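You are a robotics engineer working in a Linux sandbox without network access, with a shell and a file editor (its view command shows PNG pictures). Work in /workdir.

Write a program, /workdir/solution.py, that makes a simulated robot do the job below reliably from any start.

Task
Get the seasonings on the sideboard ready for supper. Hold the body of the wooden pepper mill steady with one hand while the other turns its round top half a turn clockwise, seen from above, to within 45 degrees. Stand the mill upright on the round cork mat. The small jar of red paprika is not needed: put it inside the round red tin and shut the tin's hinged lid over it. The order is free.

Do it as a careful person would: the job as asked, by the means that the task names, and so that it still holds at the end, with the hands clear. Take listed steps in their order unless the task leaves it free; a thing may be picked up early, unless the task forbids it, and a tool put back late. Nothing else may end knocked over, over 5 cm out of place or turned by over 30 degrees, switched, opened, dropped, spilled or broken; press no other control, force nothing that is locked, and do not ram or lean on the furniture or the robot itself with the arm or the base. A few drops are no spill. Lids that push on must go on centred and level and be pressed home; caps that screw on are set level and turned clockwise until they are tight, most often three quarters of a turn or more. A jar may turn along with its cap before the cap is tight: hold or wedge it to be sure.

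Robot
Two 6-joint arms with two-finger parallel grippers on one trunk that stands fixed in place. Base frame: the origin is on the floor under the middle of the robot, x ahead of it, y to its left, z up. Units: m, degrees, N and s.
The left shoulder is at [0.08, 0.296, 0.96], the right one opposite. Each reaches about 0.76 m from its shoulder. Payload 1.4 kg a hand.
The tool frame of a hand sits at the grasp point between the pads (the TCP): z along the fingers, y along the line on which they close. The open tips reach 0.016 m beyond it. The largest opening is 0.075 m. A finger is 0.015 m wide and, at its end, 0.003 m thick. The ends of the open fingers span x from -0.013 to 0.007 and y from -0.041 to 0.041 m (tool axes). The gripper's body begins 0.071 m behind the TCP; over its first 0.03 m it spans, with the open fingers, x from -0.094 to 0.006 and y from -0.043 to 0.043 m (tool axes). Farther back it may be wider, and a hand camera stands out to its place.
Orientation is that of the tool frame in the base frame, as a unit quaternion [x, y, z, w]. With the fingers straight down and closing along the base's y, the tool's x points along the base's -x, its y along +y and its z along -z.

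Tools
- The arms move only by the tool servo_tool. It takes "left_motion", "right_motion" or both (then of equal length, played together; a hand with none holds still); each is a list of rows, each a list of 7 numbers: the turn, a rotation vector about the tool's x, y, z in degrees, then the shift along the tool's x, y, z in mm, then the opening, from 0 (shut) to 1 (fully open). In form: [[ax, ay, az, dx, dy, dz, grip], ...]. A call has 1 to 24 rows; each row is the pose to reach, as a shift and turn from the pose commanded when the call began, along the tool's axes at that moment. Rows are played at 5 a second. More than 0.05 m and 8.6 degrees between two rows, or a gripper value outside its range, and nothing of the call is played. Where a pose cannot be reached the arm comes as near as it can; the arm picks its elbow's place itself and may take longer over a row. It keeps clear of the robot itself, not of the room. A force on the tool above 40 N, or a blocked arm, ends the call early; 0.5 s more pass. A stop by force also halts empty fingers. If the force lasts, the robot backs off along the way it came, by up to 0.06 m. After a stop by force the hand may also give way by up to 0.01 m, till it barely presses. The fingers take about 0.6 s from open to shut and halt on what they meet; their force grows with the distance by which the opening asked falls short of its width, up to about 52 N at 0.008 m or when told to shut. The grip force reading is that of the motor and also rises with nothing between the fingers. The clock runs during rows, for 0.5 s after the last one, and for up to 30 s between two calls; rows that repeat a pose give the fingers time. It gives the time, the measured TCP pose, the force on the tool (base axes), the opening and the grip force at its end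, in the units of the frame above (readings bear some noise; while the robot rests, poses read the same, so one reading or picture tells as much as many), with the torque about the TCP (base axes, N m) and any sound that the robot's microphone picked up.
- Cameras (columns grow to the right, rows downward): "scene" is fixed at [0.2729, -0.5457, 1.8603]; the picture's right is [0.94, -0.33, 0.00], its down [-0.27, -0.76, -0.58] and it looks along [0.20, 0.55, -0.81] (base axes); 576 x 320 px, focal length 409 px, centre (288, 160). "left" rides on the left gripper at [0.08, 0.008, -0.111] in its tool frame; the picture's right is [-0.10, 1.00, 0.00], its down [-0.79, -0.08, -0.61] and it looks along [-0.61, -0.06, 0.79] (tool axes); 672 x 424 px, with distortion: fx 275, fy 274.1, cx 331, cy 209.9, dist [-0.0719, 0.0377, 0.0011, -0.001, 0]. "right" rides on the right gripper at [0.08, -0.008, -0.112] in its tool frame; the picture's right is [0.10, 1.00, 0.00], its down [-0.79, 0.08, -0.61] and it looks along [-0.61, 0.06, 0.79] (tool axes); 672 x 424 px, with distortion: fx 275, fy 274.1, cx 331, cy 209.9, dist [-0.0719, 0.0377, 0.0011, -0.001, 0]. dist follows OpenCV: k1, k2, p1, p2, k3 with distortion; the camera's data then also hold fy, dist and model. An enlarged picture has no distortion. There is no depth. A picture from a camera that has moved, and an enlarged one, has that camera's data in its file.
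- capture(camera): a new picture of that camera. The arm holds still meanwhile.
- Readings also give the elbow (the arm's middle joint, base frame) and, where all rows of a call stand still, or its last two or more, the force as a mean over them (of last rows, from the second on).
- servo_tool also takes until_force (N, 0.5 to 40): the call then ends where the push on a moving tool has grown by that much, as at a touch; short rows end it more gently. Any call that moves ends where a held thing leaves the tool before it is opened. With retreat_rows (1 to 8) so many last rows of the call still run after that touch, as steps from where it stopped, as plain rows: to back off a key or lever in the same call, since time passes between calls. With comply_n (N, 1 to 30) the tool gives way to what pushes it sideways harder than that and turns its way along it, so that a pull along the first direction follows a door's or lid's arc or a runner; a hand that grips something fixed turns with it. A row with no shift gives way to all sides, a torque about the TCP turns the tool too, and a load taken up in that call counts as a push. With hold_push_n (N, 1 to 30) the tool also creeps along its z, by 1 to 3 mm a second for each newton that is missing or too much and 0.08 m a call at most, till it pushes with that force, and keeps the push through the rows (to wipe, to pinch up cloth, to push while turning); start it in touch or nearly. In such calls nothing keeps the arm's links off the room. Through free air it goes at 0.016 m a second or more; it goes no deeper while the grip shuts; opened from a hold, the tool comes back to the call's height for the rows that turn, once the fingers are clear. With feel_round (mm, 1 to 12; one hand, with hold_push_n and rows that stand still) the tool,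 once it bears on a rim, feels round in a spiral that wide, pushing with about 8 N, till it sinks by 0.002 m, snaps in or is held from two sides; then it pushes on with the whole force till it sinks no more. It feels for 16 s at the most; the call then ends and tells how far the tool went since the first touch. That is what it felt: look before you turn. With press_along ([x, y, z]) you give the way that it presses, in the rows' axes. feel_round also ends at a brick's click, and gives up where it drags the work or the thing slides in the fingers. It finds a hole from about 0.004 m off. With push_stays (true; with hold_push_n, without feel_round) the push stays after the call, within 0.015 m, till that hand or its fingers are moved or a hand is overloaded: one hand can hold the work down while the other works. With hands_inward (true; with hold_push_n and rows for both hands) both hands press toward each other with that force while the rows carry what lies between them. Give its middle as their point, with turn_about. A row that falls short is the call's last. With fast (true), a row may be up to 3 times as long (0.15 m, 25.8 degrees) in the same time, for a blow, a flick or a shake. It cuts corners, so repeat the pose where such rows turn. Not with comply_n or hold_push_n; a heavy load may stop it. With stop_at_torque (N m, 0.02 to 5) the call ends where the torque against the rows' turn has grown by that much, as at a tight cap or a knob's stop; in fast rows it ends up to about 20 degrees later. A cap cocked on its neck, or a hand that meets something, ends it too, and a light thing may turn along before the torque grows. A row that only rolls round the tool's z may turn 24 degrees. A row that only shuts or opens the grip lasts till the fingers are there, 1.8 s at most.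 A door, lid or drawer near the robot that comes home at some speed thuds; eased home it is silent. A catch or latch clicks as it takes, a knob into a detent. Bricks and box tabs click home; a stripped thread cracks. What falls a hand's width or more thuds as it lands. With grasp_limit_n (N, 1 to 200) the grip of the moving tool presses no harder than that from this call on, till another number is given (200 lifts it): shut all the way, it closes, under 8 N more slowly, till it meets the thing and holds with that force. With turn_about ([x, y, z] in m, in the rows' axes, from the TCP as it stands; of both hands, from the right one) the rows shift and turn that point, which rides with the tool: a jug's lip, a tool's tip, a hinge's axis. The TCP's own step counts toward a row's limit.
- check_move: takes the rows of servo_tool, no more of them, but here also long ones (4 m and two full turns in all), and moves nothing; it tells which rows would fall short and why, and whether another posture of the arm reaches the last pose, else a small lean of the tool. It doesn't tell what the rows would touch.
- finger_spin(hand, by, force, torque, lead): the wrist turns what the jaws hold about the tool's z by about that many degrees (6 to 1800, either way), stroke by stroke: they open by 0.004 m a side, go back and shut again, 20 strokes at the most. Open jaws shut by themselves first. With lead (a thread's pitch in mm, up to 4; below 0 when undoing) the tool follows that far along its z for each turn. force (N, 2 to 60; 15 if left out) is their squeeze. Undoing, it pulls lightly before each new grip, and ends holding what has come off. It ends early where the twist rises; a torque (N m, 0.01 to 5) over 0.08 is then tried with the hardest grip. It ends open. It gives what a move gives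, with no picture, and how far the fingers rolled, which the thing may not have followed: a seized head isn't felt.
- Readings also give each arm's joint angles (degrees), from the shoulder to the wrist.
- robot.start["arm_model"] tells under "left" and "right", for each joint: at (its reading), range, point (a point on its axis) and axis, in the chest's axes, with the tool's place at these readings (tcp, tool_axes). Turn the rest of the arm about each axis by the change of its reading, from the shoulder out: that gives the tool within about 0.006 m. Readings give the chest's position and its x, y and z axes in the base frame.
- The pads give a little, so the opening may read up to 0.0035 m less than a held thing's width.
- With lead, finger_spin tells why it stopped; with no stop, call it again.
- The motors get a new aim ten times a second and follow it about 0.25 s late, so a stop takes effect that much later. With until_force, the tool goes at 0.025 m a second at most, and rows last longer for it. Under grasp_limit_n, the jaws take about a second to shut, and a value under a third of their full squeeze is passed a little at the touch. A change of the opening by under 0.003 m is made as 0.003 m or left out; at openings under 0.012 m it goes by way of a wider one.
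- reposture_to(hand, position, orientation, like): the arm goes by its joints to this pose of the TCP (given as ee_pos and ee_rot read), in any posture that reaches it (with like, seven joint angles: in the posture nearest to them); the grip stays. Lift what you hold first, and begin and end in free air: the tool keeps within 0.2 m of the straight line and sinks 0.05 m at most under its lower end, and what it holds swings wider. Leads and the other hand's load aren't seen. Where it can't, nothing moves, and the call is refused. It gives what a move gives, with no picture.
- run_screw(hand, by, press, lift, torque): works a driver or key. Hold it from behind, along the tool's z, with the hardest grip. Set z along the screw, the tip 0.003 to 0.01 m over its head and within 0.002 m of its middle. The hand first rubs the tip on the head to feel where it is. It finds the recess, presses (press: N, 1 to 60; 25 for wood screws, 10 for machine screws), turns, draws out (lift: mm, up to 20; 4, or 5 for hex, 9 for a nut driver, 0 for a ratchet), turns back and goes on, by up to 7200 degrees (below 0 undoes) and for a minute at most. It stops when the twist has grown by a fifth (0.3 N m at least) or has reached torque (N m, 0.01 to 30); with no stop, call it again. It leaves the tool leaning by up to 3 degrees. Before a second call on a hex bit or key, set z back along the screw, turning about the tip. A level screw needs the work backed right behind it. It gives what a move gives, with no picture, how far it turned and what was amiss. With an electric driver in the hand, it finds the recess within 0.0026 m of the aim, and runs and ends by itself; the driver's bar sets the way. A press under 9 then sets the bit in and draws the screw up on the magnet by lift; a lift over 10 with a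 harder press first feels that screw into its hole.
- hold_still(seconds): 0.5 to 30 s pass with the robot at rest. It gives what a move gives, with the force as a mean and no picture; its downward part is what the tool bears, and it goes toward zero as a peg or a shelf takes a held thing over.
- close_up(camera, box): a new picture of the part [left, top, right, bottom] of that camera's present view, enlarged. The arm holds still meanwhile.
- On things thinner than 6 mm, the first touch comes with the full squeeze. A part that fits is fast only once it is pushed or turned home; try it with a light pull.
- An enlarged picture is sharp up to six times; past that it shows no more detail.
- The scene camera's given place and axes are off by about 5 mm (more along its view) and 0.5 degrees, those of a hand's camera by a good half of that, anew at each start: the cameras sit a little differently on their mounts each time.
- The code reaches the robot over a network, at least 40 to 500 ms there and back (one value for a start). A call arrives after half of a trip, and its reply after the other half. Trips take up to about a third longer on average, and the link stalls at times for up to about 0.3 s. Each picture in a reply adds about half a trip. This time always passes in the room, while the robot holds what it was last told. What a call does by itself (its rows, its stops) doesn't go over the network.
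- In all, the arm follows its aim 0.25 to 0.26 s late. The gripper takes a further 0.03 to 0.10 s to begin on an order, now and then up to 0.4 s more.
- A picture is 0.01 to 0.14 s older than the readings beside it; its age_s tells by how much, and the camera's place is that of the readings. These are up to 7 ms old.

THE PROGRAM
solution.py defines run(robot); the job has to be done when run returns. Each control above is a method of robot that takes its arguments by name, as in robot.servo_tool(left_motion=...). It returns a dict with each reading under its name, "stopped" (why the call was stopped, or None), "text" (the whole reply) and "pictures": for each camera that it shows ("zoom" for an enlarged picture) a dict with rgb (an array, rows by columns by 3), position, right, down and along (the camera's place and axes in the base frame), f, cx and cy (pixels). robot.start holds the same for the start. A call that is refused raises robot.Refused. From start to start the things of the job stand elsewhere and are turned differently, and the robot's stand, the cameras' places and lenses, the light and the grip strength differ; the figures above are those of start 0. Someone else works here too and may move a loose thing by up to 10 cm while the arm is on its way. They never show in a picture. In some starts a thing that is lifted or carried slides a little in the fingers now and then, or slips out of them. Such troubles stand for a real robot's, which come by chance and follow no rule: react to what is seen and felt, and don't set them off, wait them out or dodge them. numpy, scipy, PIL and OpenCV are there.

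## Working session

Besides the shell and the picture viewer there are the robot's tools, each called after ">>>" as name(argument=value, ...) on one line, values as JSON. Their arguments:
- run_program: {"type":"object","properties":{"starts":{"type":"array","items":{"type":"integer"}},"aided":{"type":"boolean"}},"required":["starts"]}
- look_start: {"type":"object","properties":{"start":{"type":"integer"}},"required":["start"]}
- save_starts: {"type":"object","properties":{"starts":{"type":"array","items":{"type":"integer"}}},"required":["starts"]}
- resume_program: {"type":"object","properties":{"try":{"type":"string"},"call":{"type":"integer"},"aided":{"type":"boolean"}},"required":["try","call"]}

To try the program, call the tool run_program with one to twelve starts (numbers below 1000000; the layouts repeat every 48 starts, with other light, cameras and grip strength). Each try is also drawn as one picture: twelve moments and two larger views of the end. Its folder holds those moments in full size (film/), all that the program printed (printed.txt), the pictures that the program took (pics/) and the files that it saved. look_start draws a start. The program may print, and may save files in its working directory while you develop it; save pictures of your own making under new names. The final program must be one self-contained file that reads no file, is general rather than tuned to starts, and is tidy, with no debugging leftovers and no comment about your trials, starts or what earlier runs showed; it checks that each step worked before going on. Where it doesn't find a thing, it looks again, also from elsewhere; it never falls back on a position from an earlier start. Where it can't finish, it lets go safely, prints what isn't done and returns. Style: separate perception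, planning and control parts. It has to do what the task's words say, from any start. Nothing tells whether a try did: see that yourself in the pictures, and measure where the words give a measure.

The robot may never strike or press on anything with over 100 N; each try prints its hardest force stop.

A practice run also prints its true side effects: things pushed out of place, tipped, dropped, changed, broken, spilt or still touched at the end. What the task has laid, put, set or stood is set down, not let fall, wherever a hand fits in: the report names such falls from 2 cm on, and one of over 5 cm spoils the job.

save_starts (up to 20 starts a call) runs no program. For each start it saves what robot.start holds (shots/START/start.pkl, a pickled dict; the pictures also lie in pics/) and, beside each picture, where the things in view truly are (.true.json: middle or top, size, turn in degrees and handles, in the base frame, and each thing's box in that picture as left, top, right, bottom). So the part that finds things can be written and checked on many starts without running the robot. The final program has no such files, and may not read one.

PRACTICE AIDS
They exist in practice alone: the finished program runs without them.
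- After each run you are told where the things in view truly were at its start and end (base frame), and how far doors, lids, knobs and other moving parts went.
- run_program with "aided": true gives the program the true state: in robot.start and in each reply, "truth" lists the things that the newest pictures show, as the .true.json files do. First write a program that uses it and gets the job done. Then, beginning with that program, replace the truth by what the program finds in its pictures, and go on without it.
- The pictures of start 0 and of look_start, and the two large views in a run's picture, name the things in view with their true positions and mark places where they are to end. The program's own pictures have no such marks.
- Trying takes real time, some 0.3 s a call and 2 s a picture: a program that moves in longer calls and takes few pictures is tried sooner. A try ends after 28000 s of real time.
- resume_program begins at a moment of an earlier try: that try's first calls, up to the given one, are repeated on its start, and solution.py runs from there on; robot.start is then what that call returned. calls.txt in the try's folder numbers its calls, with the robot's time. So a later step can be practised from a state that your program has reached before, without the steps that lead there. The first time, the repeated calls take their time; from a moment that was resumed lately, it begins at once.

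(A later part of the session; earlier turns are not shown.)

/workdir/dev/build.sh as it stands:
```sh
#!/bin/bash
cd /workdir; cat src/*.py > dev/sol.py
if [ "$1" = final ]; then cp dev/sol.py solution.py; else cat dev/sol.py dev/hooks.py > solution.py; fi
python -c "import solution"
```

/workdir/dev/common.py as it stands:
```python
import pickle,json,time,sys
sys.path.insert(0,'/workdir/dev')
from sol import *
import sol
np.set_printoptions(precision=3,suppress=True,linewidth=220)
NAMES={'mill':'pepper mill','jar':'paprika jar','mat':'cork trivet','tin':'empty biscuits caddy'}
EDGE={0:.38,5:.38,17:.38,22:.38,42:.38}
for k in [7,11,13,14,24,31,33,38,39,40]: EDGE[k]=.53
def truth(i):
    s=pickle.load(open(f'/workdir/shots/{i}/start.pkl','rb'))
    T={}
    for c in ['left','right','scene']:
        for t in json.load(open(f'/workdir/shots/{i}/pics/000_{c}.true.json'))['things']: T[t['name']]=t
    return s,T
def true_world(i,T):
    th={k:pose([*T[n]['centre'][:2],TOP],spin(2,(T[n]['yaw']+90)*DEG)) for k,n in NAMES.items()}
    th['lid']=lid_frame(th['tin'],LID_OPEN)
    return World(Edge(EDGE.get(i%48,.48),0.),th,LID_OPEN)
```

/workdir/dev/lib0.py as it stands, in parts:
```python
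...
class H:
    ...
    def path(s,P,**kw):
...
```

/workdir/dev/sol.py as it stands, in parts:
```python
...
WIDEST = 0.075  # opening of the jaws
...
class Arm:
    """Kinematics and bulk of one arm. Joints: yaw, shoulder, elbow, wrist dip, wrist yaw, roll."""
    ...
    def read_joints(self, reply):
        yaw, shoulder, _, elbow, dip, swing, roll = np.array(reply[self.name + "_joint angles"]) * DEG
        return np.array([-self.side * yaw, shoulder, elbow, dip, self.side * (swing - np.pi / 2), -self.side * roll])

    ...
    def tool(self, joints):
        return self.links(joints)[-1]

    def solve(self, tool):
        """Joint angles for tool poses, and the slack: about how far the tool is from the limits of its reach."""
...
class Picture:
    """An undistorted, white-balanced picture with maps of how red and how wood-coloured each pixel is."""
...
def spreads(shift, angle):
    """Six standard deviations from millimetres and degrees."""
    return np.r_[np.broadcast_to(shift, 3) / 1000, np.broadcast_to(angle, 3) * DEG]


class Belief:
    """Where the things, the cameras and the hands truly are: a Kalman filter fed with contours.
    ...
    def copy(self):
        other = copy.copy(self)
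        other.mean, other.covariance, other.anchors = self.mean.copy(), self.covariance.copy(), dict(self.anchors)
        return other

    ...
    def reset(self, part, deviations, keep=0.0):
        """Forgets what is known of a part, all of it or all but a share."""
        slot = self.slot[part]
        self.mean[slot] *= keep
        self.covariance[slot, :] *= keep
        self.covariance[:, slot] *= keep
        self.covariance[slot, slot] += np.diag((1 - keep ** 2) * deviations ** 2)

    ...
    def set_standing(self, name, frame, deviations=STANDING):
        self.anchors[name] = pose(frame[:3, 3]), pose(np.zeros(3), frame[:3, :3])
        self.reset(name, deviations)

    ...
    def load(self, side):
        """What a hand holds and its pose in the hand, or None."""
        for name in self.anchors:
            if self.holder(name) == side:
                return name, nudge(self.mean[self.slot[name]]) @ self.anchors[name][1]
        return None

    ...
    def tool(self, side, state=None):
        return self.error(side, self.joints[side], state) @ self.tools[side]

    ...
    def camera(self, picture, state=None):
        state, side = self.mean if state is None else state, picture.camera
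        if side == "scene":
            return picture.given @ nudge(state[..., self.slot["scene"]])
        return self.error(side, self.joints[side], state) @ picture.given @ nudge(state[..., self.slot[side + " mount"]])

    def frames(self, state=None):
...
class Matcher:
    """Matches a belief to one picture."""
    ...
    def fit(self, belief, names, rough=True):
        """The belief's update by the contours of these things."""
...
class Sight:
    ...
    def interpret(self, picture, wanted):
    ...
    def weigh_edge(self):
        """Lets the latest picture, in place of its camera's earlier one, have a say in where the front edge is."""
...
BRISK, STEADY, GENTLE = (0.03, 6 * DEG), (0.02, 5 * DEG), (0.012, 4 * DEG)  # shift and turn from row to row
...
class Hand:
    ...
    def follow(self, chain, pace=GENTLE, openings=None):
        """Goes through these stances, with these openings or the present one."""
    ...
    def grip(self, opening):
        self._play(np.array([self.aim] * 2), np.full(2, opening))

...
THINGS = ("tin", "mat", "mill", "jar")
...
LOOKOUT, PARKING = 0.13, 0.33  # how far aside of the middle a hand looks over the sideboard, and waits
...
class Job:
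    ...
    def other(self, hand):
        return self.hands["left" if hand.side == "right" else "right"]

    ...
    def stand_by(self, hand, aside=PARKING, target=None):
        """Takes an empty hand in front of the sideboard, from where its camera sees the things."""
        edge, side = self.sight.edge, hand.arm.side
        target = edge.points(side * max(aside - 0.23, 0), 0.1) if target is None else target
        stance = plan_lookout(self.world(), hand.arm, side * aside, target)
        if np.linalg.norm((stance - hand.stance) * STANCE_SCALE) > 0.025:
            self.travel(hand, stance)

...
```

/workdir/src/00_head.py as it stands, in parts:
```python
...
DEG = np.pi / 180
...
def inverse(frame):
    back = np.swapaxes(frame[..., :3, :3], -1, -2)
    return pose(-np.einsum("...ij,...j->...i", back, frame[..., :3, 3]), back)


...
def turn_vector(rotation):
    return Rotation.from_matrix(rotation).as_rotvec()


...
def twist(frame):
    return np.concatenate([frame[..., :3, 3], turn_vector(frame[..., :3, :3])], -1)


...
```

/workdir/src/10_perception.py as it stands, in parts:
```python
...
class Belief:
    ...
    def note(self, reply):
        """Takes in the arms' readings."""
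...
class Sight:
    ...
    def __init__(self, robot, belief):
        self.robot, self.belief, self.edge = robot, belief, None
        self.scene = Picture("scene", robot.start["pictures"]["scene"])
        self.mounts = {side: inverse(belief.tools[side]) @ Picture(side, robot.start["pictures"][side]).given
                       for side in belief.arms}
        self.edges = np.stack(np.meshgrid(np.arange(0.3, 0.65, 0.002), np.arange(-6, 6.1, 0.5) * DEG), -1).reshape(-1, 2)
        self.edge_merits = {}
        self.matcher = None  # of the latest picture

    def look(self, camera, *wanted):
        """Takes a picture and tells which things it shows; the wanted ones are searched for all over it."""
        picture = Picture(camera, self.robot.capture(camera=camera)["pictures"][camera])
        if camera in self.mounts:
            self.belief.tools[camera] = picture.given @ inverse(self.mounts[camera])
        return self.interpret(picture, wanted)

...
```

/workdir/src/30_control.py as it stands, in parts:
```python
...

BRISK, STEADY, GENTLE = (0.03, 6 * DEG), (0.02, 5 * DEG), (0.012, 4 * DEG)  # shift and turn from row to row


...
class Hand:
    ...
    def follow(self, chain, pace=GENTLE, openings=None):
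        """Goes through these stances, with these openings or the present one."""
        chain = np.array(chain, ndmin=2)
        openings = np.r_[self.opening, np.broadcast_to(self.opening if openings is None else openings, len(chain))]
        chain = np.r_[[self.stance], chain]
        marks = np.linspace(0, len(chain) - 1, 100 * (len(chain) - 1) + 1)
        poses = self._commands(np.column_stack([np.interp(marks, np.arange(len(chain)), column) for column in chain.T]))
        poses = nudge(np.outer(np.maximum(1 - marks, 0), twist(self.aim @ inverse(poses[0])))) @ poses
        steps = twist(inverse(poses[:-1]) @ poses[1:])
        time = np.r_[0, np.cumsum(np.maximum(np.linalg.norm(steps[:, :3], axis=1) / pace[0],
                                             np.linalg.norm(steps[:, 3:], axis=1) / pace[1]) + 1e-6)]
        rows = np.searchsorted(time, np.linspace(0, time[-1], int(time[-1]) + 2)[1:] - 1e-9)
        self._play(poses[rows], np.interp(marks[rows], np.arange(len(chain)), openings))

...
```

View /workdir/runs/013_start0/film.png

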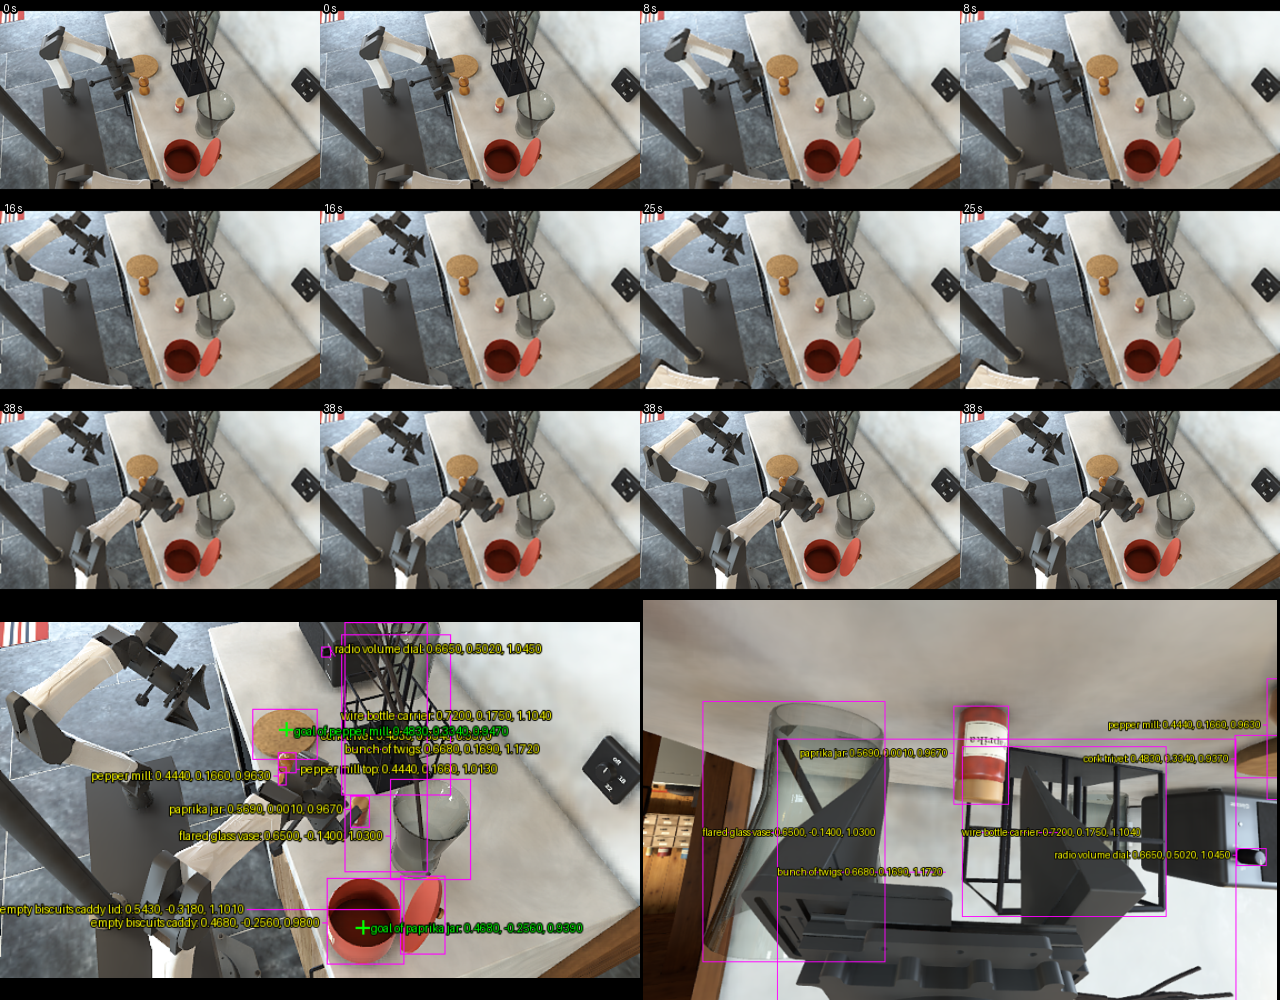

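```bash
cd /workdir; export OMP_NUM_THREADS=1 OPENBLAS_NUM_THREADS=1; python - <<'E'
import sys; sys.path.insert(0,'dev')
from common import *
s,rec=pickle.load(open('runs/013_start0/rec.pkl','rb'))
for k in (1,2,5):
    d=rec[k][1]; print(k,rec[k][0],{a:(np.round(b,4) if a!='rgb' and not isinstance(b,str) else '') for a,b in d.items()})
    print(rec[k][2]['joints']['left']/DEG, rec[k][2]['tools']['left'][:3,3])
a=cv2.imread('runs/013_start0/see002.jpg');b=cv2.imread('runs/013_start0/see005.jpg')
cv2.imwrite('dev/v.png',np.hstack([a,b]))
E
cat runs/013_start0/calls.txt
```

```text
1 left {'position': array([0.144, 0.19 , 1.088]), 'right': array([0.433, 0.898, 0.076]), 'down': array([ 0.026, -0.096,  0.995]), 'along': array([ 0.901, -0.429, -0.065]), 'f': np.float64(275.0), 'cx': np.float64(331.0), 'cy': np.float64(209.9), 'fy': np.float64(274.1), 'dist': array([-0.072,  0.038,  0.001, -0.001,  0.   ]), 'model': '', 'age_s': np.float64(0.136), 'rgb': ''}
[-48.1 -30.2 115.2  49.5  19.3 -17.9] [0.268 0.131 1.075]
2 left {'position': array([0.17 , 0.402, 1.08 ]), 'right': array([ 0.62 ,  0.784, -0.003]), 'down': array([ 0.065, -0.048,  0.997]), 'along': array([ 0.782, -0.619, -0.081]), 'f': np.float64(275.0), 'cx': np.float64(331.0), 'cy': np.float64(209.9), 'fy': np.float64(274.1), 'dist': array([-0.072,  0.038,  0.001, -0.001,  0.   ]), 'model': '', 'age_s': np.float64(0.129), 'rgb': ''}
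[ 28.1 -27.3 112.1  71.6 -42.4  51.6] [0.277 0.317 1.065]
5 left {'position': array([0.171, 0.405, 1.081]), 'right': array([0.621, 0.783, 0.009]), 'down': array([ 0.057, -0.057,  0.997]), 'along': array([ 0.781, -0.619, -0.08 ]), 'f': np.float64(275.0), 'cx': np.float64(331.0), 'cy': np.float64(209.9), 'fy': np.float64(274.1), 'dist': array([-0.072,  0.038,  0.001, -0.001,  0.   ]), 'model': '', 'age_s': np.float64(0.11), 'rgb': ''}
[ 28.6 -27.3 112.   71.8 -42.7  52.4] [0.278 0.319 1.065]
1 7.8 s servo_tool
2 9.4 s servo_tool
3 12.3 s servo_tool
4 12.6 s capture
5 16.4 s servo_tool
6 16.7 s capture
7 20.8 s servo_tool
8 21.1 s capture
9 24.9 s servo_tool
10 25.1 s capture
11 26.3 s capture
12 37.8 s servo_tool
13 38.1 s capture
```

View /workdir/dev/v.png

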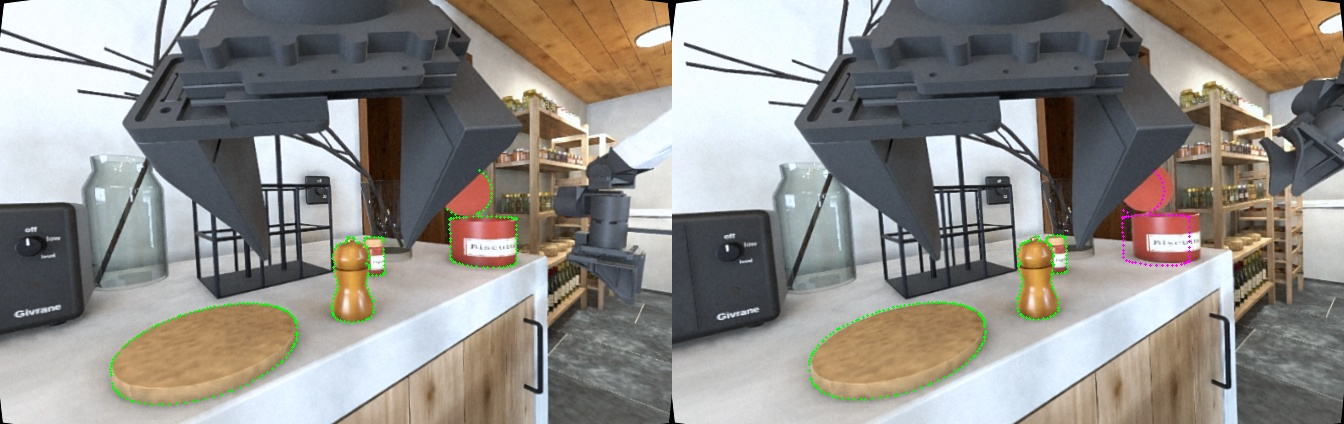

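```bash
cd /workdir; cat dev/p7.py; cat dev/p8.py; ls runs/013_start0/pics; cat runs/013_start0/pics/*left.json | head -80
```

```text
from common import *
for r in sys.argv[1:]:
    s,_,rec=pickle.load(open(f'/workdir/runs/{r}/rec.pkl','rb')); i=int(r.split('start')[1]); _,T=truth(i%48); w=true_world(i,T)
    arms={n:Arm(n,s) for n in('left','right')}; b=Belief(arms,s)
    for n in NAMES: b.set_standing(n,w.things[n]); b.reset(n,spreads(.3,[0,0,.3]))
    for c,o,p in rec:
        if c=='scene': continue
        b.note(o); b.reset(c+' mount',spreads(0,0)); b.reset(c+' sway',spreads(0,0)); b.loosen(c+' joints',np.full(6,2*DEG))
        pic=Picture(c,p); f=Matcher(pic,b,None).fit(b,b.frames()); b.adopt(f.belief); sl=b.slot[c+' joints']
        E=b.tool(c)-b.tools[c]
        print(c,(b.joints[c]/DEG).round(1),(b.mean[sl]/DEG).round(1),'dTCP',(E[:3,3]*1e3).round(1),'%.2f'%min(f.quality.values()))
    print((np.sqrt(np.diag(b.covariance)[sl])/DEG).round(2))
from common import *
from scipy.optimize import least_squares
import os
for r in sys.argv[1:]:
  fn=f'/workdir/runs/{r}/cams.pkl'
  s,_,rec=pickle.load(open(f'/workdir/runs/{r}/rec.pkl','rb')); i=int(r.split('start')[1]); _,T=truth(i%48); w=true_world(i,T)
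  arms={n:Arm(n,s) for n in('left','right')}
  if not os.path.exists(fn):
    b=Belief(arms,s); D=[]
    for n in NAMES: b.set_standing(n,w.things[n]); b.reset(n,spreads(.3,[0,0,.3]))
    for c,o,p in rec:
        if c=='scene': continue
        b.note(o); b.reset(c+' sway',spreads(4,1)); pic=Picture(c,p); m=Matcher(pic,b,None); f=m.fit(b,b.frames())
        if not f.quality or max(f.quality.values())<.7: print('skip'); continue
        b.adopt(f.belief)
        t=b.copy()
        for n in NAMES: t.reset(n,spreads(.3,[0,0,.3]))
        t.reset(c+' joints',np.zeros(6)); t.mean[t.slot[c+' joints']]=b.mean[b.slot[c+' joints']]
        t.reset(c+' sway',np.zeros(6)); t.mean[t.slot[c+' sway']]=b.mean[b.slot[c+' sway']]
        t.reset(c+' mount',spreads(20,4)); t.mean[t.slot[c+' mount']]=b.mean[b.slot[c+' mount']]
        f=m.fit(t,b.frames(),False); sl=t.slot[c+' mount']
        D.append((c,b.joints[c],pic.given,f.belief.camera(pic),f.belief.covariance[sl,sl]))
    pickle.dump(D,open(fn,'wb'))
  D=pickle.load(open(fn,'rb'))
  for side,arm in arms.items():
    d=[x for x in D if x[0]==side]; q,G,C,P=(np.array([x[k] for x in d]) for k in(1,2,3,4))
    W=np.linalg.inv(np.linalg.cholesky(P+np.diag(spreads(.6,.1)**2)))
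    L=arm.links(q); masses=[(1,[0,0,.13],1.),(2,[.12,0,.05],1.),(3,[.04,0,.04],.5),(6,[-.04,0,-.12],.7)]
    ax=[2,1,1,1,2,0]; tau=np.zeros_like(q)
    for j in range(6):
        for l,c,mm in masses:
            if l>=j: tau[:,j]+=(np.cross(apply(L[l],np.array([c]))[:,0]-L[j][:,:3,3],[0,0,-9.8*mm])*L[j][:,:3,ax[j]]).sum(1)
    sig=dict(off=np.array([1,1,1,4,4,4])*DEG,mount=spreads([3,3,5],.35),base=spreads(8,0),sag=np.array([0,.3,.3,1,2,3])*DEG,gain=np.full(6,.03),sign=np.array([0,.3,.3,.5,.5,.5])*DEG)
    q0=arm.read_joints(s)
    for use in [['base'],['base','sag'],['base','gain'],['base','sign']]:
        keys=['off','mount']+use
        def res(u,full=False):
            x={k:np.zeros(6) for k in sig}; x.update({k:u[6*j:6*j+6]*sig[k] for j,k in enumerate(keys)})
            B=pose(x['base'][:3]+arm.tool(q0)[:3,3]-arm.tool(q0+x['off'])[:3,3])
            cam=B@arm.tool(q+x['off']+x['sag']*tau+x['gain']*(q-q.mean(0))+x['sign']*np.tanh(tau*20))@inverse(arm.tool(q))@G@nudge(x['mount'])
            e=twist(inverse(cam)@C)
            return (x,e) if full else np.r_[np.einsum('nij,nj->ni',W,e).ravel(),u]
        o=least_squares(res,np.zeros(6*len(keys)),loss='soft_l1',f_scale=2); x,e=res(o.x,True)
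        print(r,side,len(q),use,'cost %.0f'%(2*o.cost),'off',(x['off']/DEG).round(1),'mnt',(x['mount']/spreads(1,1)).round(1),*[(x[k]/(spreads(1,1) if k=='base' else .01 if k=='gain' else DEG)).round(1) for k in use],'med',(np.median(abs(e),0)/spreads(1,1)).round(1) if len(use)==1 else '')
000_left.json
000_left.png
000_right.json
000_right.png
000_scene.json
000_scene.png
005_left.json
005_left.png
008_left.json
008_left.png
010_right.json
010_right.png
013_right.json
013_right.png
014_left.json
014_left.png
017_right.json
017_right.png
{"position": [0.2193, 0.254, 0.9993], "right": [0.1015, 0.9949, -0.0033], "down": [0.7878, -0.0783, 0.611], "along": [0.6076, -0.0646, -0.7916], "f": 275.0, "cx": 331.0, "cy": 209.9, "fy": 274.1, "dist": [-0.0719, 0.0377, 0.0011, -0.001, 0], "model": "radial", "age_s": 0.12}{"position": [0.1442, 0.1902, 1.0883], "right": [0.4334, 0.898, 0.0756], "down": [0.0258, -0.0963, 0.995], "along": [0.9009, -0.4292, -0.0649], "f": 275.0, "cx": 331.0, "cy": 209.9, "fy": 274.1, "dist": [-0.0719, 0.0377, 0.0011, -0.001, 0], "model": "radial", "age_s": 0.136}{"position": [0.1701, 0.4024, 1.0801], "right": [0.6204, 0.7843, -0.0025], "down": [0.0649, -0.0482, 0.9967], "along": [0.7816, -0.6185, -0.0808], "f": 275.0, "cx": 331.0, "cy": 209.9, "fy": 274.1, "dist": [-0.0719, 0.0377, 0.0011, -0.001, 0], "model": "radial", "age_s": 0.129}{"position": [0.1705, 0.4048, 1.0805], "right": [0.6214, 0.7834, 0.0093], "down": [0.0572, -0.0571, 0.9968], "along": [0.7814, -0.6189, -0.0803], "f": 275.0, "cx": 331.0, "cy": 209.9, "fy": 274.1, "dist": [-0.0719, 0.0377, 0.0011, -0.001, 0], "model": "radial", "age_s": 0.11}
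```

```bash
cd /workdir; export OMP_NUM_THREADS=1 OPENBLAS_NUM_THREADS=1; cat > dev/cam.py <<'E'
# true camera pose of recorded hand pictures (things at their start places), in joint terms
from common import *
r=sys.argv[1]; s,rec=pickle.load(open(f'/workdir/runs/{r}/rec.pkl','rb')); i=int(r.split('start')[1]); _,T=truth(i%48); w=true_world(i,T)
arms={n:Arm(n,s) for n in('left','right')}
for k,(c,p,bd,_,_) in enumerate(rec):
    if c=='scene' or len(sys.argv)>2 and str(k) not in sys.argv[2:]: continue
    b=Belief(arms,s); b.joints,b.tools,b.openings=bd['joints'],bd['tools'],bd['openings']
    for n in NAMES: b.set_standing(n,w.things[n]); b.reset(n,spreads(.3,[0,0,.3]))
    b.reset(c+' mount',spreads(0,0)); b.reset(c+' sway',spreads(0,0)); b.reset(c+' shift',spreads(0,0))
    pic=Picture(c,p); f=Matcher(pic,b,None).fit(b,b.frames()); sl=b.slot[c+' joints']; b=f.belief
    cam=b.camera(pic); E=b.tool(c)-b.tools[c]
    print(k,c,(b.joints[c]/DEG).round(1),(b.mean[sl]/DEG).round(1),'cam shift',((cam-pic.given)[:3,3]*1e3).round(1),'turn',(turn_vector(cam[:3,:3]@pic.given[:3,:3].T)/DEG).round(1),'dTCP',(E[:3,3]*1e3).round(1),{n:round(float(q),2) for n,q in f.quality.items()})
E
python dev/cam.py 013_start0
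```

```text
1 left [-48.1 -30.2 115.2  49.5  19.3 -17.9] [ 0.   0.5 -0.2 -6.4  0.2 -2.6] cam shift [-15.1 -14.5   6.9] turn [-6.4 -3.4  1.8] dTCP [-13.  -11.2  20.8] {'mill': 0.8, 'jar': 0.85, 'tin': 0.88, 'lid': 0.97, 'mat': 0.91}
2 left [ 28.1 -27.3 112.1  71.6 -42.4  51.6] [ 0.2 -0.6 -0.5 -2.  -1.4 -0. ] cam shift [-4.3  6.6  0.1] turn [ 0.3 -3.3 -0.3] dTCP [-4.1  6.1  5.8] {'mill': 0.2, 'jar': 0.68, 'tin': 0.85, 'lid': 0.85, 'mat': 0.65}
3 right [ 47.6 -29.8 114.5  49.3 -18.6  16.6] [ 0.2 -0.6 -0.4 -3.7 -2.3  1.5] cam shift [-8.7 19.2  1.9] turn [ 3.5 -3.8 -2.5] dTCP [-5.7 14.3 13.8] {'tin': 0.64, 'lid': 0.94, 'mill': 0.79, 'jar': 0.83, 'mat': 0.78}
4 right [-30.9 -26.9 111.2  73.3  44.7 -54.1] [ 0.3  0.6  0.2 -5.1 -1.3  1.8] cam shift [-5.8 -1.5  5.8] turn [-2.1 -2.3 -1.4] dTCP [-3.2 -4.7  7.1] {'tin': 0.9, 'lid': 0.67, 'jar': 0.82, 'mill': 0.74, 'mat': 0.97}
5 left [ 28.6 -27.3 112.   71.8 -42.7  52.4] [ 0.4 -0.6 -0.7 -4.1  0.1 -2. ] cam shift [-13.3   7.9   3.1] turn [ 1.4 -3.8  1.8] dTCP [-9.9 11.5  8.2] {'mill': 0.64, 'jar': 0.79, 'tin': 0.87, 'lid': 0.86, 'mat': 0.84}
6 right [ 34.6  26.1  76.3  38.  -17.1  17. ] [-0.6 -1.  -0.1 -2.9 -0.9  0.9] cam shift [-2.7 10.7  3.8] turn [ 2.3 -3.6 -1.8] dTCP [-0.2  7.5 13.2] {'jar': 0.87, 'mat': 1.0}
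```

```bash
cd /workdir; cat dev/sol.py > solution.py; cat >> solution.py <<'E'

import pickle, time
def run(robot):
    job = Job(robot); S=job.sight; out=[]
    S.interpret(S.scene, THINGS); S.weigh_edge()
    for hand in job.hands.values():
        hand.follow(hand.stance - [0.06, 0, 0, 0, 0, 0], STEADY)
    rd=lambda r,s:(r['clock'],np.array(r[s+'_joint angles']))
    for hand in job.hands.values():
        s=hand.side
        for aside in (LOOKOUT, PARKING, LOOKOUT, PARKING):
            job.stand_by(hand, aside); row=[job.belief.joints[s].copy()]
            row.append(robot.capture(camera=s)['pictures'][s])
            row.append(robot.capture(camera=s)['pictures'][s])
            r=robot.hold_still(seconds=0.5); row.append(hand.arm.read_joints(r))
            row.append(robot.capture(camera=s)['pictures'][s])
            o=job.other(hand); o.grip(WIDEST); row.append(job.belief.joints[s].copy())
            row.append(robot.capture(camera=s)['pictures'][s])
            out.append((s,row))
    pickle.dump(out,open('t.pkl','wb'))
E
```

```text
(no output)
```

>>> run_program(starts=[0])

```text
start 0: the program ran to its end; ended at 63 s after 58 calls; force stops 0; side effects: none; picture: runs/014_start0/film.png
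truly, at the start (base frame, m): pepper mill middle [0.444, 0.166, 0.963], turned -25.0 degrees; pepper mill top middle [0.444, 0.166, 1.013], turned to 0.0 degrees (shut 0.0, open 360.0); cork trivet middle [0.483, 0.334, 0.937], turned 167.0 degrees; paprika jar middle [0.569, 0.001, 0.967], turned -93.0 degrees; empty biscuits caddy middle [0.468, -0.256, 0.98], turned -130.0 degrees; empty biscuits caddy lid middle [0.543, -0.318, 1.101], turned to 105.0 degrees (shut 0.0, open 105.0); wine cooler dial middle [0.415, 0.457, 0.812], turned to 70.0 degrees (shut 0.0, open 140.0); wire bottle carrier middle [0.72, 0.175, 1.104], turned -90.0 degrees
truly, at the end (base frame, m): pepper mill middle [0.444, 0.166, 0.963], turned -25.0 degrees; pepper mill top middle [0.444, 0.166, 1.013], turned to 0.0 degrees (shut 0.0, open 360.0); cork trivet middle [0.483, 0.334, 0.937], turned 167.0 degrees; paprika jar middle [0.569, 0.001, 0.967], turned -93.0 degrees; empty biscuits caddy middle [0.468, -0.256, 0.98], turned -130.0 degrees; empty biscuits caddy lid middle [0.543, -0.318, 1.101], turned to 105.0 degrees (shut 0.0, open 105.0); wine cooler dial middle [0.415, 0.457, 0.812], turned to 70.0 degrees (shut 0.0, open 140.0); radio volume dial middle [0.665, 0.502, 1.045], turned to 0.0 degrees (shut 0.0, open 140.0); flared glass vase middle [0.65, -0.14, 1.03], turned -90.0 degrees
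truly, parts that move: pepper mill top turns from 0 (shut) to 360 (open) degrees: 0 at the start, 0 to 0 on the way, 0 at the end; empty biscuits caddy lid turns from 0 (shut) to 105 (open) degrees: 105 at the start, 105 to 105 on the way, 105 at the end; wine cooler dial turns from 0 (shut) to 140 (open) degrees: 70 at the start, 70 to 70 on the way, 70 at the end; radio volume dial turns from 0 (shut) to 140 (open) degrees: 0 at the start, 0 to 0 on the way, 0 at the end
```

```bash
cd /workdir; export OMP_NUM_THREADS=1; cat > dev/t1.py <<'E'
from common import *
out=pickle.load(open(f'/workdir/runs/{sys.argv[1]}/t.pkl','rb'))
for s,(q0,p1,p2,q1,p3,q2,p4) in out:
    print(s,(q0/DEG).round(1),((q1-q0)/DEG).round(1),((q2-q0)/DEG).round(1))
    g=lambda p:cv2.cvtColor(p['rgb'],cv2.COLOR_RGB2GRAY)
    ref=g(p4); m=np.zeros_like(ref); m[10:200,30:-30]=1
    pts=cv2.goodFeaturesToTrack(ref,200,.02,10,mask=m); G=Picture(s,p4).given
    for p in (p1,p2,p3):
        n,st,_=cv2.calcOpticalFlowPyrLK(ref,g(p),pts,None,maxLevel=4)
        print('    age %.2f'%p['age_s'],'flow',np.median((n-pts)[st[:,0]==1,0],0).round(1),'given',(twist(inverse(G)@Picture(s,p).given)/spreads(1,1)).round(2))
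E
python dev/t1.py 014_start0; head -20 runs/014_start0/calls.txt
```

```text
left [-47.9 -30.3 115.2  49.4  18.9 -17.9] [ 0.   0.   0.  -0.1  0.   0. ] [ 0.   0.   0.  -0.1  0.   0. ]
    age 0.12 flow [-0.2  0.4] given [ 0.03 -0.21 -0.12  0.06  0.01  0.01]
    age 0.11 flow [-0.2  0.4] given [-0.01 -0.2   0.01  0.05  0.01  0.01]
    age 0.11 flow [-0.1  0.2] given [-0.01 -0.1   0.01  0.02  0.    0.  ]
left [ 33.4 -31.5 112.2  71.2 -43.7  52.4] [ 0.3  0.1  0.   0.5 -0.3  0.9] [ 0.3  0.1 -0.1  0.5 -0.3  0.9]
    age 0.11 flow [18.6 -4.6] given [-1.64  0.27  1.12  0.15  0.41 -0.53]
    age 0.13 flow [10.4 -3.7] given [-2.17  0.12  1.61 -0.06  0.31 -0.66]
    age 0.13 flow [0.1 0.1] given [-0.01 -0.1   0.    0.01 -0.01 -0.01]
left [-47.6 -30.3 114.9  49.4  18.4 -16.5] [-0.3  0.   0.   0.   0.4 -0.6] [-0.4  0.   0.   0.   0.4 -0.6]
    age 0.13 flow [-20.7   0.8] given [ 2.54 -0.2  -0.03  0.1  -0.18  0.5 ]
    age 0.13 flow [-8.   0.2] given [ 1.15 -0.17  0.33  0.06  0.37  0.05]
    age 0.12 flow [-0.1  0.2] given [-0.01 -0.1   0.01  0.02  0.01  0.01]
left [ 33.5 -31.5 112.1  71.4 -43.7  52.7] [ 0.4  0.1  0.   0.4 -0.5  0.7] [ 0.4  0.1  0.   0.4 -0.5  0.7]
    age 0.12 flow [19.6 -3.5] given [-1.45 -0.07  0.38  0.13  0.25 -0.49]
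    age 0.11 flow [11.7 -3.2] given [-1.82  0.08  1.24 -0.    0.12 -0.64]
    age 0.13 flow [0.1 0. ] given [-0.01 -0.1   0.    0.01 -0.01 -0.01]
right [ 47.4 -30.9 115.3  49.5 -18.5  16.9] [0.1 0.  0.  0.  0.  0. ] [ 0.1  0.   0.  -0.1  0.   0. ]
    age 0.11 flow [0.4 0.5] given [ 0.01 -0.21 -0.21  0.05 -0.02 -0.01]
    age 0.11 flow [0.1 0.3] given [-0.03 -0.21 -0.12  0.04 -0.01 -0.01]
    age 0.12 flow [0.  0.2] given [-0.04 -0.11 -0.13  0.02 -0.01 -0.01]
right [-31.6 -31.8 113.2  70.9  44.9 -52.5] [-0.3  0.1 -0.1  0.3  0.1 -0.7] [-0.4  0.1 -0.2  0.3  0.1 -0.7]
    age 0.12 flow [-3.2 -0.9] given [ 0.44 -0.16  0.44 -0.02  0.03  0.2 ]
    age 0.10 flow [-0.2  0.1] given [ 0.03 -0.19  0.14 -0.01  0.02  0.05]
    age 0.11 flow [-0.1  0. ] given [ 0.01 -0.1   0.    0.01  0.01  0.01]
right [ 48.1 -30.6 115.5  49.  -19.7  17.1] [ 0.2  0.  -0.1  0.   0.   0. ] [ 0.2  0.  -0.1  0.   0.   0. ]
    age 0.12 flow [0.2 0.4] given [-0.07 -0.21 -0.03  0.05 -0.02 -0.02]
    age 0.12 flow [0.2 0.4] given [-0.07 -0.21 -0.03  0.04 -0.01 -0.02]
    age 0.12 flow [0.1 0.2] given [ 0.01 -0.1   0.01  0.02 -0.01 -0.01]
right [-32.1 -31.7 112.9  71.5  45.2 -53.3] [-0.4  0.   0.   0.1  0.  -0.5] [-0.4  0.   0.   0.1  0.  -0.5]
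    age 0.12 flow [-3.2 -1.1] given [ 0.52 -0.25  0.5   0.    0.05  0.26]
    age 0.12 flow [-0.2  0.1] given [ 0.09 -0.19  0.06  0.01  0.02  0.04]
    age 0.12 flow [-0.1  0.1] given [ 0.09 -0.09  0.06  0.01  0.01  0.01]
1 8.1 s servo_tool
2 9.7 s servo_tool
3 12.6 s servo_tool
4 12.8 s capture
5 13.3 s capture
6 14.7 s hold_still
7 15.0 s capture
8 16.3 s servo_tool
9 16.6 s capture
10 19.0 s servo_tool
11 19.3 s capture
12 19.7 s capture
13 21.1 s hold_still
14 21.4 s capture
15 22.8 s servo_tool
16 23.0 s capture
17 25.4 s servo_tool
18 25.7 s capture
19 26.1 s capture
20 27.6 s hold_still
```

```bash
cd /workdir; python - <<'E'
import re
def sub(fn,a,b):
    s=open(fn).read(); assert s.count(a)==1,(fn,a,s.count(a)); open(fn,'w').write(s.replace(a,b))
sub('src/10_perception.py','''    def look(self, camera, *wanted):
        """Takes a picture and tells which things it shows; the wanted ones are searched for all over it."""
''','''    def await_rest(self):
        """The soft arms swing on for a while after a move, by more than their readings tell."""
        for _ in range(4):
            before = np.array(list(self.belief.joints.values()))
            self.belief.note(self.robot.hold_still(seconds=0.5))
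            if abs(list(self.belief.joints.values()) - before).max() < 0.15 * DEG:
                break

    def look(self, camera, *wanted):
        """Takes a picture and tells which things it shows; the wanted ones are searched for all over it."""
        self.await_rest()
''')
sub('src/10_perception.py','''        if camera in self.mounts:
            self.belief.tools[camera] = picture.given @ inverse(self.mounts[camera])
''','')
sub('src/10_perception.py','''        self.mounts = {side: inverse(belief.tools[side]) @ Picture(side, robot.start["pictures"][side]).given
                       for side in belief.arms}
''','')
sub('src/30_control.py','''BRISK, STEADY, GENTLE = (0.03, 6 * DEG), (0.02, 5 * DEG), (0.012, 4 * DEG)  # shift and turn from row to row
''','''BRISK, STEADY, GENTLE = 0.03, 0.02, 0.012  # the tool's shift from row to row
ROW_TURN = 4.5 * DEG  # the most that the tool, or any joint, turns from row to row
''')
sub('src/30_control.py','''        time = np.r_[0, np.cumsum(np.maximum(np.linalg.norm(steps[:, :3], axis=1) / pace[0],
                                             np.linalg.norm(steps[:, 3:], axis=1) / pace[1]) + 1e-6)]
''','''        swings = np.c_[np.linalg.norm(steps[:, 3:], axis=1), abs(np.diff(self.arm.solve(poses)[0], axis=0))]
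        time = np.r_[0, np.cumsum(np.maximum(np.linalg.norm(steps[:, :3], axis=1) / pace, swings.max(1) / ROW_TURN) + 1e-6)]
''')
E
dev/build.sh
```

```text
(no output)
```

>>> run_program(starts=[0])

```text
start 0: the program ran to its end; ended at 176 s after 88 calls; force stops 0; side effects: pepper mill is still touched; picture: runs/015_start0/film.png
truly, at the start (base frame, m): pepper mill middle [0.444, 0.166, 0.963], turned -25.0 degrees; pepper mill top middle [0.444, 0.166, 1.013], turned to 0.0 degrees (shut 0.0, open 360.0); cork trivet middle [0.483, 0.334, 0.937], turned 167.0 degrees; paprika jar middle [0.569, 0.001, 0.967], turned -93.0 degrees; empty biscuits caddy middle [0.468, -0.256, 0.98], turned -130.0 degrees; empty biscuits caddy lid middle [0.543, -0.318, 1.101], turned to 105.0 degrees (shut 0.0, open 105.0); wine cooler dial middle [0.415, 0.457, 0.812], turned to 70.0 degrees (shut 0.0, open 140.0); wire bottle carrier middle [0.72, 0.175, 1.104], turned -90.0 degrees
truly, at the end (base frame, m): pepper mill middle [0.464, 0.147, 0.963], turned -29.0 degrees; pepper mill top middle [0.464, 0.147, 1.013], turned to 0.0 degrees (shut 0.0, open 360.0); cork trivet middle [0.483, 0.334, 0.937], turned 167.0 degrees; paprika jar middle [0.534, -0.299, 0.973], turned -108.0 degrees; empty biscuits caddy middle [0.528, -0.298, 0.98], turned -133.0 degrees; empty biscuits caddy lid middle [0.528, -0.298, 1.036], turned to -0.0 degrees (shut 0.0, open 105.0); wire bottle carrier middle [0.72, 0.175, 1.104], turned -90.0 degrees; bunch of twigs middle [0.668, 0.169, 1.172], turned -89.0 degrees; flared glass vase middle [0.65, -0.14, 1.03], turned -90.0 degrees; radio volume dial middle [0.665, 0.502, 1.045], turned to 0.0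 degrees (shut 0.0, open 140.0)
truly, parts that move: pepper mill top turns from 0 (shut) to 360 (open) degrees: 0 at the start, 0 to 0 on the way, 0 at the end; empty biscuits caddy lid turns from 0 (shut) to 105 (open) degrees: 105 at the start, -0 to 105 on the way, -0 at the end; wine cooler dial turns from 0 (shut) to 140 (open) degrees: 70 at the start, 70 to 70 on the way, 70 at the end; radio volume dial turns from 0 (shut) to 140 (open) degrees: 0 at the start, 0 to 0 on the way, 0 at the end
: _run(robot)
         ~~~~^^^^^^^
  File "solution.py", line 1568, in run
    job.turn_top()
    ~~~~~~~~~~~~^^
  File "solution.py", line 1586, in new
    try: r = old(*a, **k)
             ~~~^^^^^^^^^
  File "solution.py", line 1541, in turn_top
    begin = self.close_in(turner, "mill", reach, HEAD_OPENING)[1]
            ~~~~~~~~~~~~~^^^^^^^^^^^^^^^^^^^^^^^^^^^^^^^^^^^^^
  File "solution.py", line 1401, in close_in
    near = corrected(0.012)
  File "solution.py", line 1392, in corrected
    raise Trouble(f"the {name} is not where it was")
<run_path>.Trouble: the mill is not where it was
```

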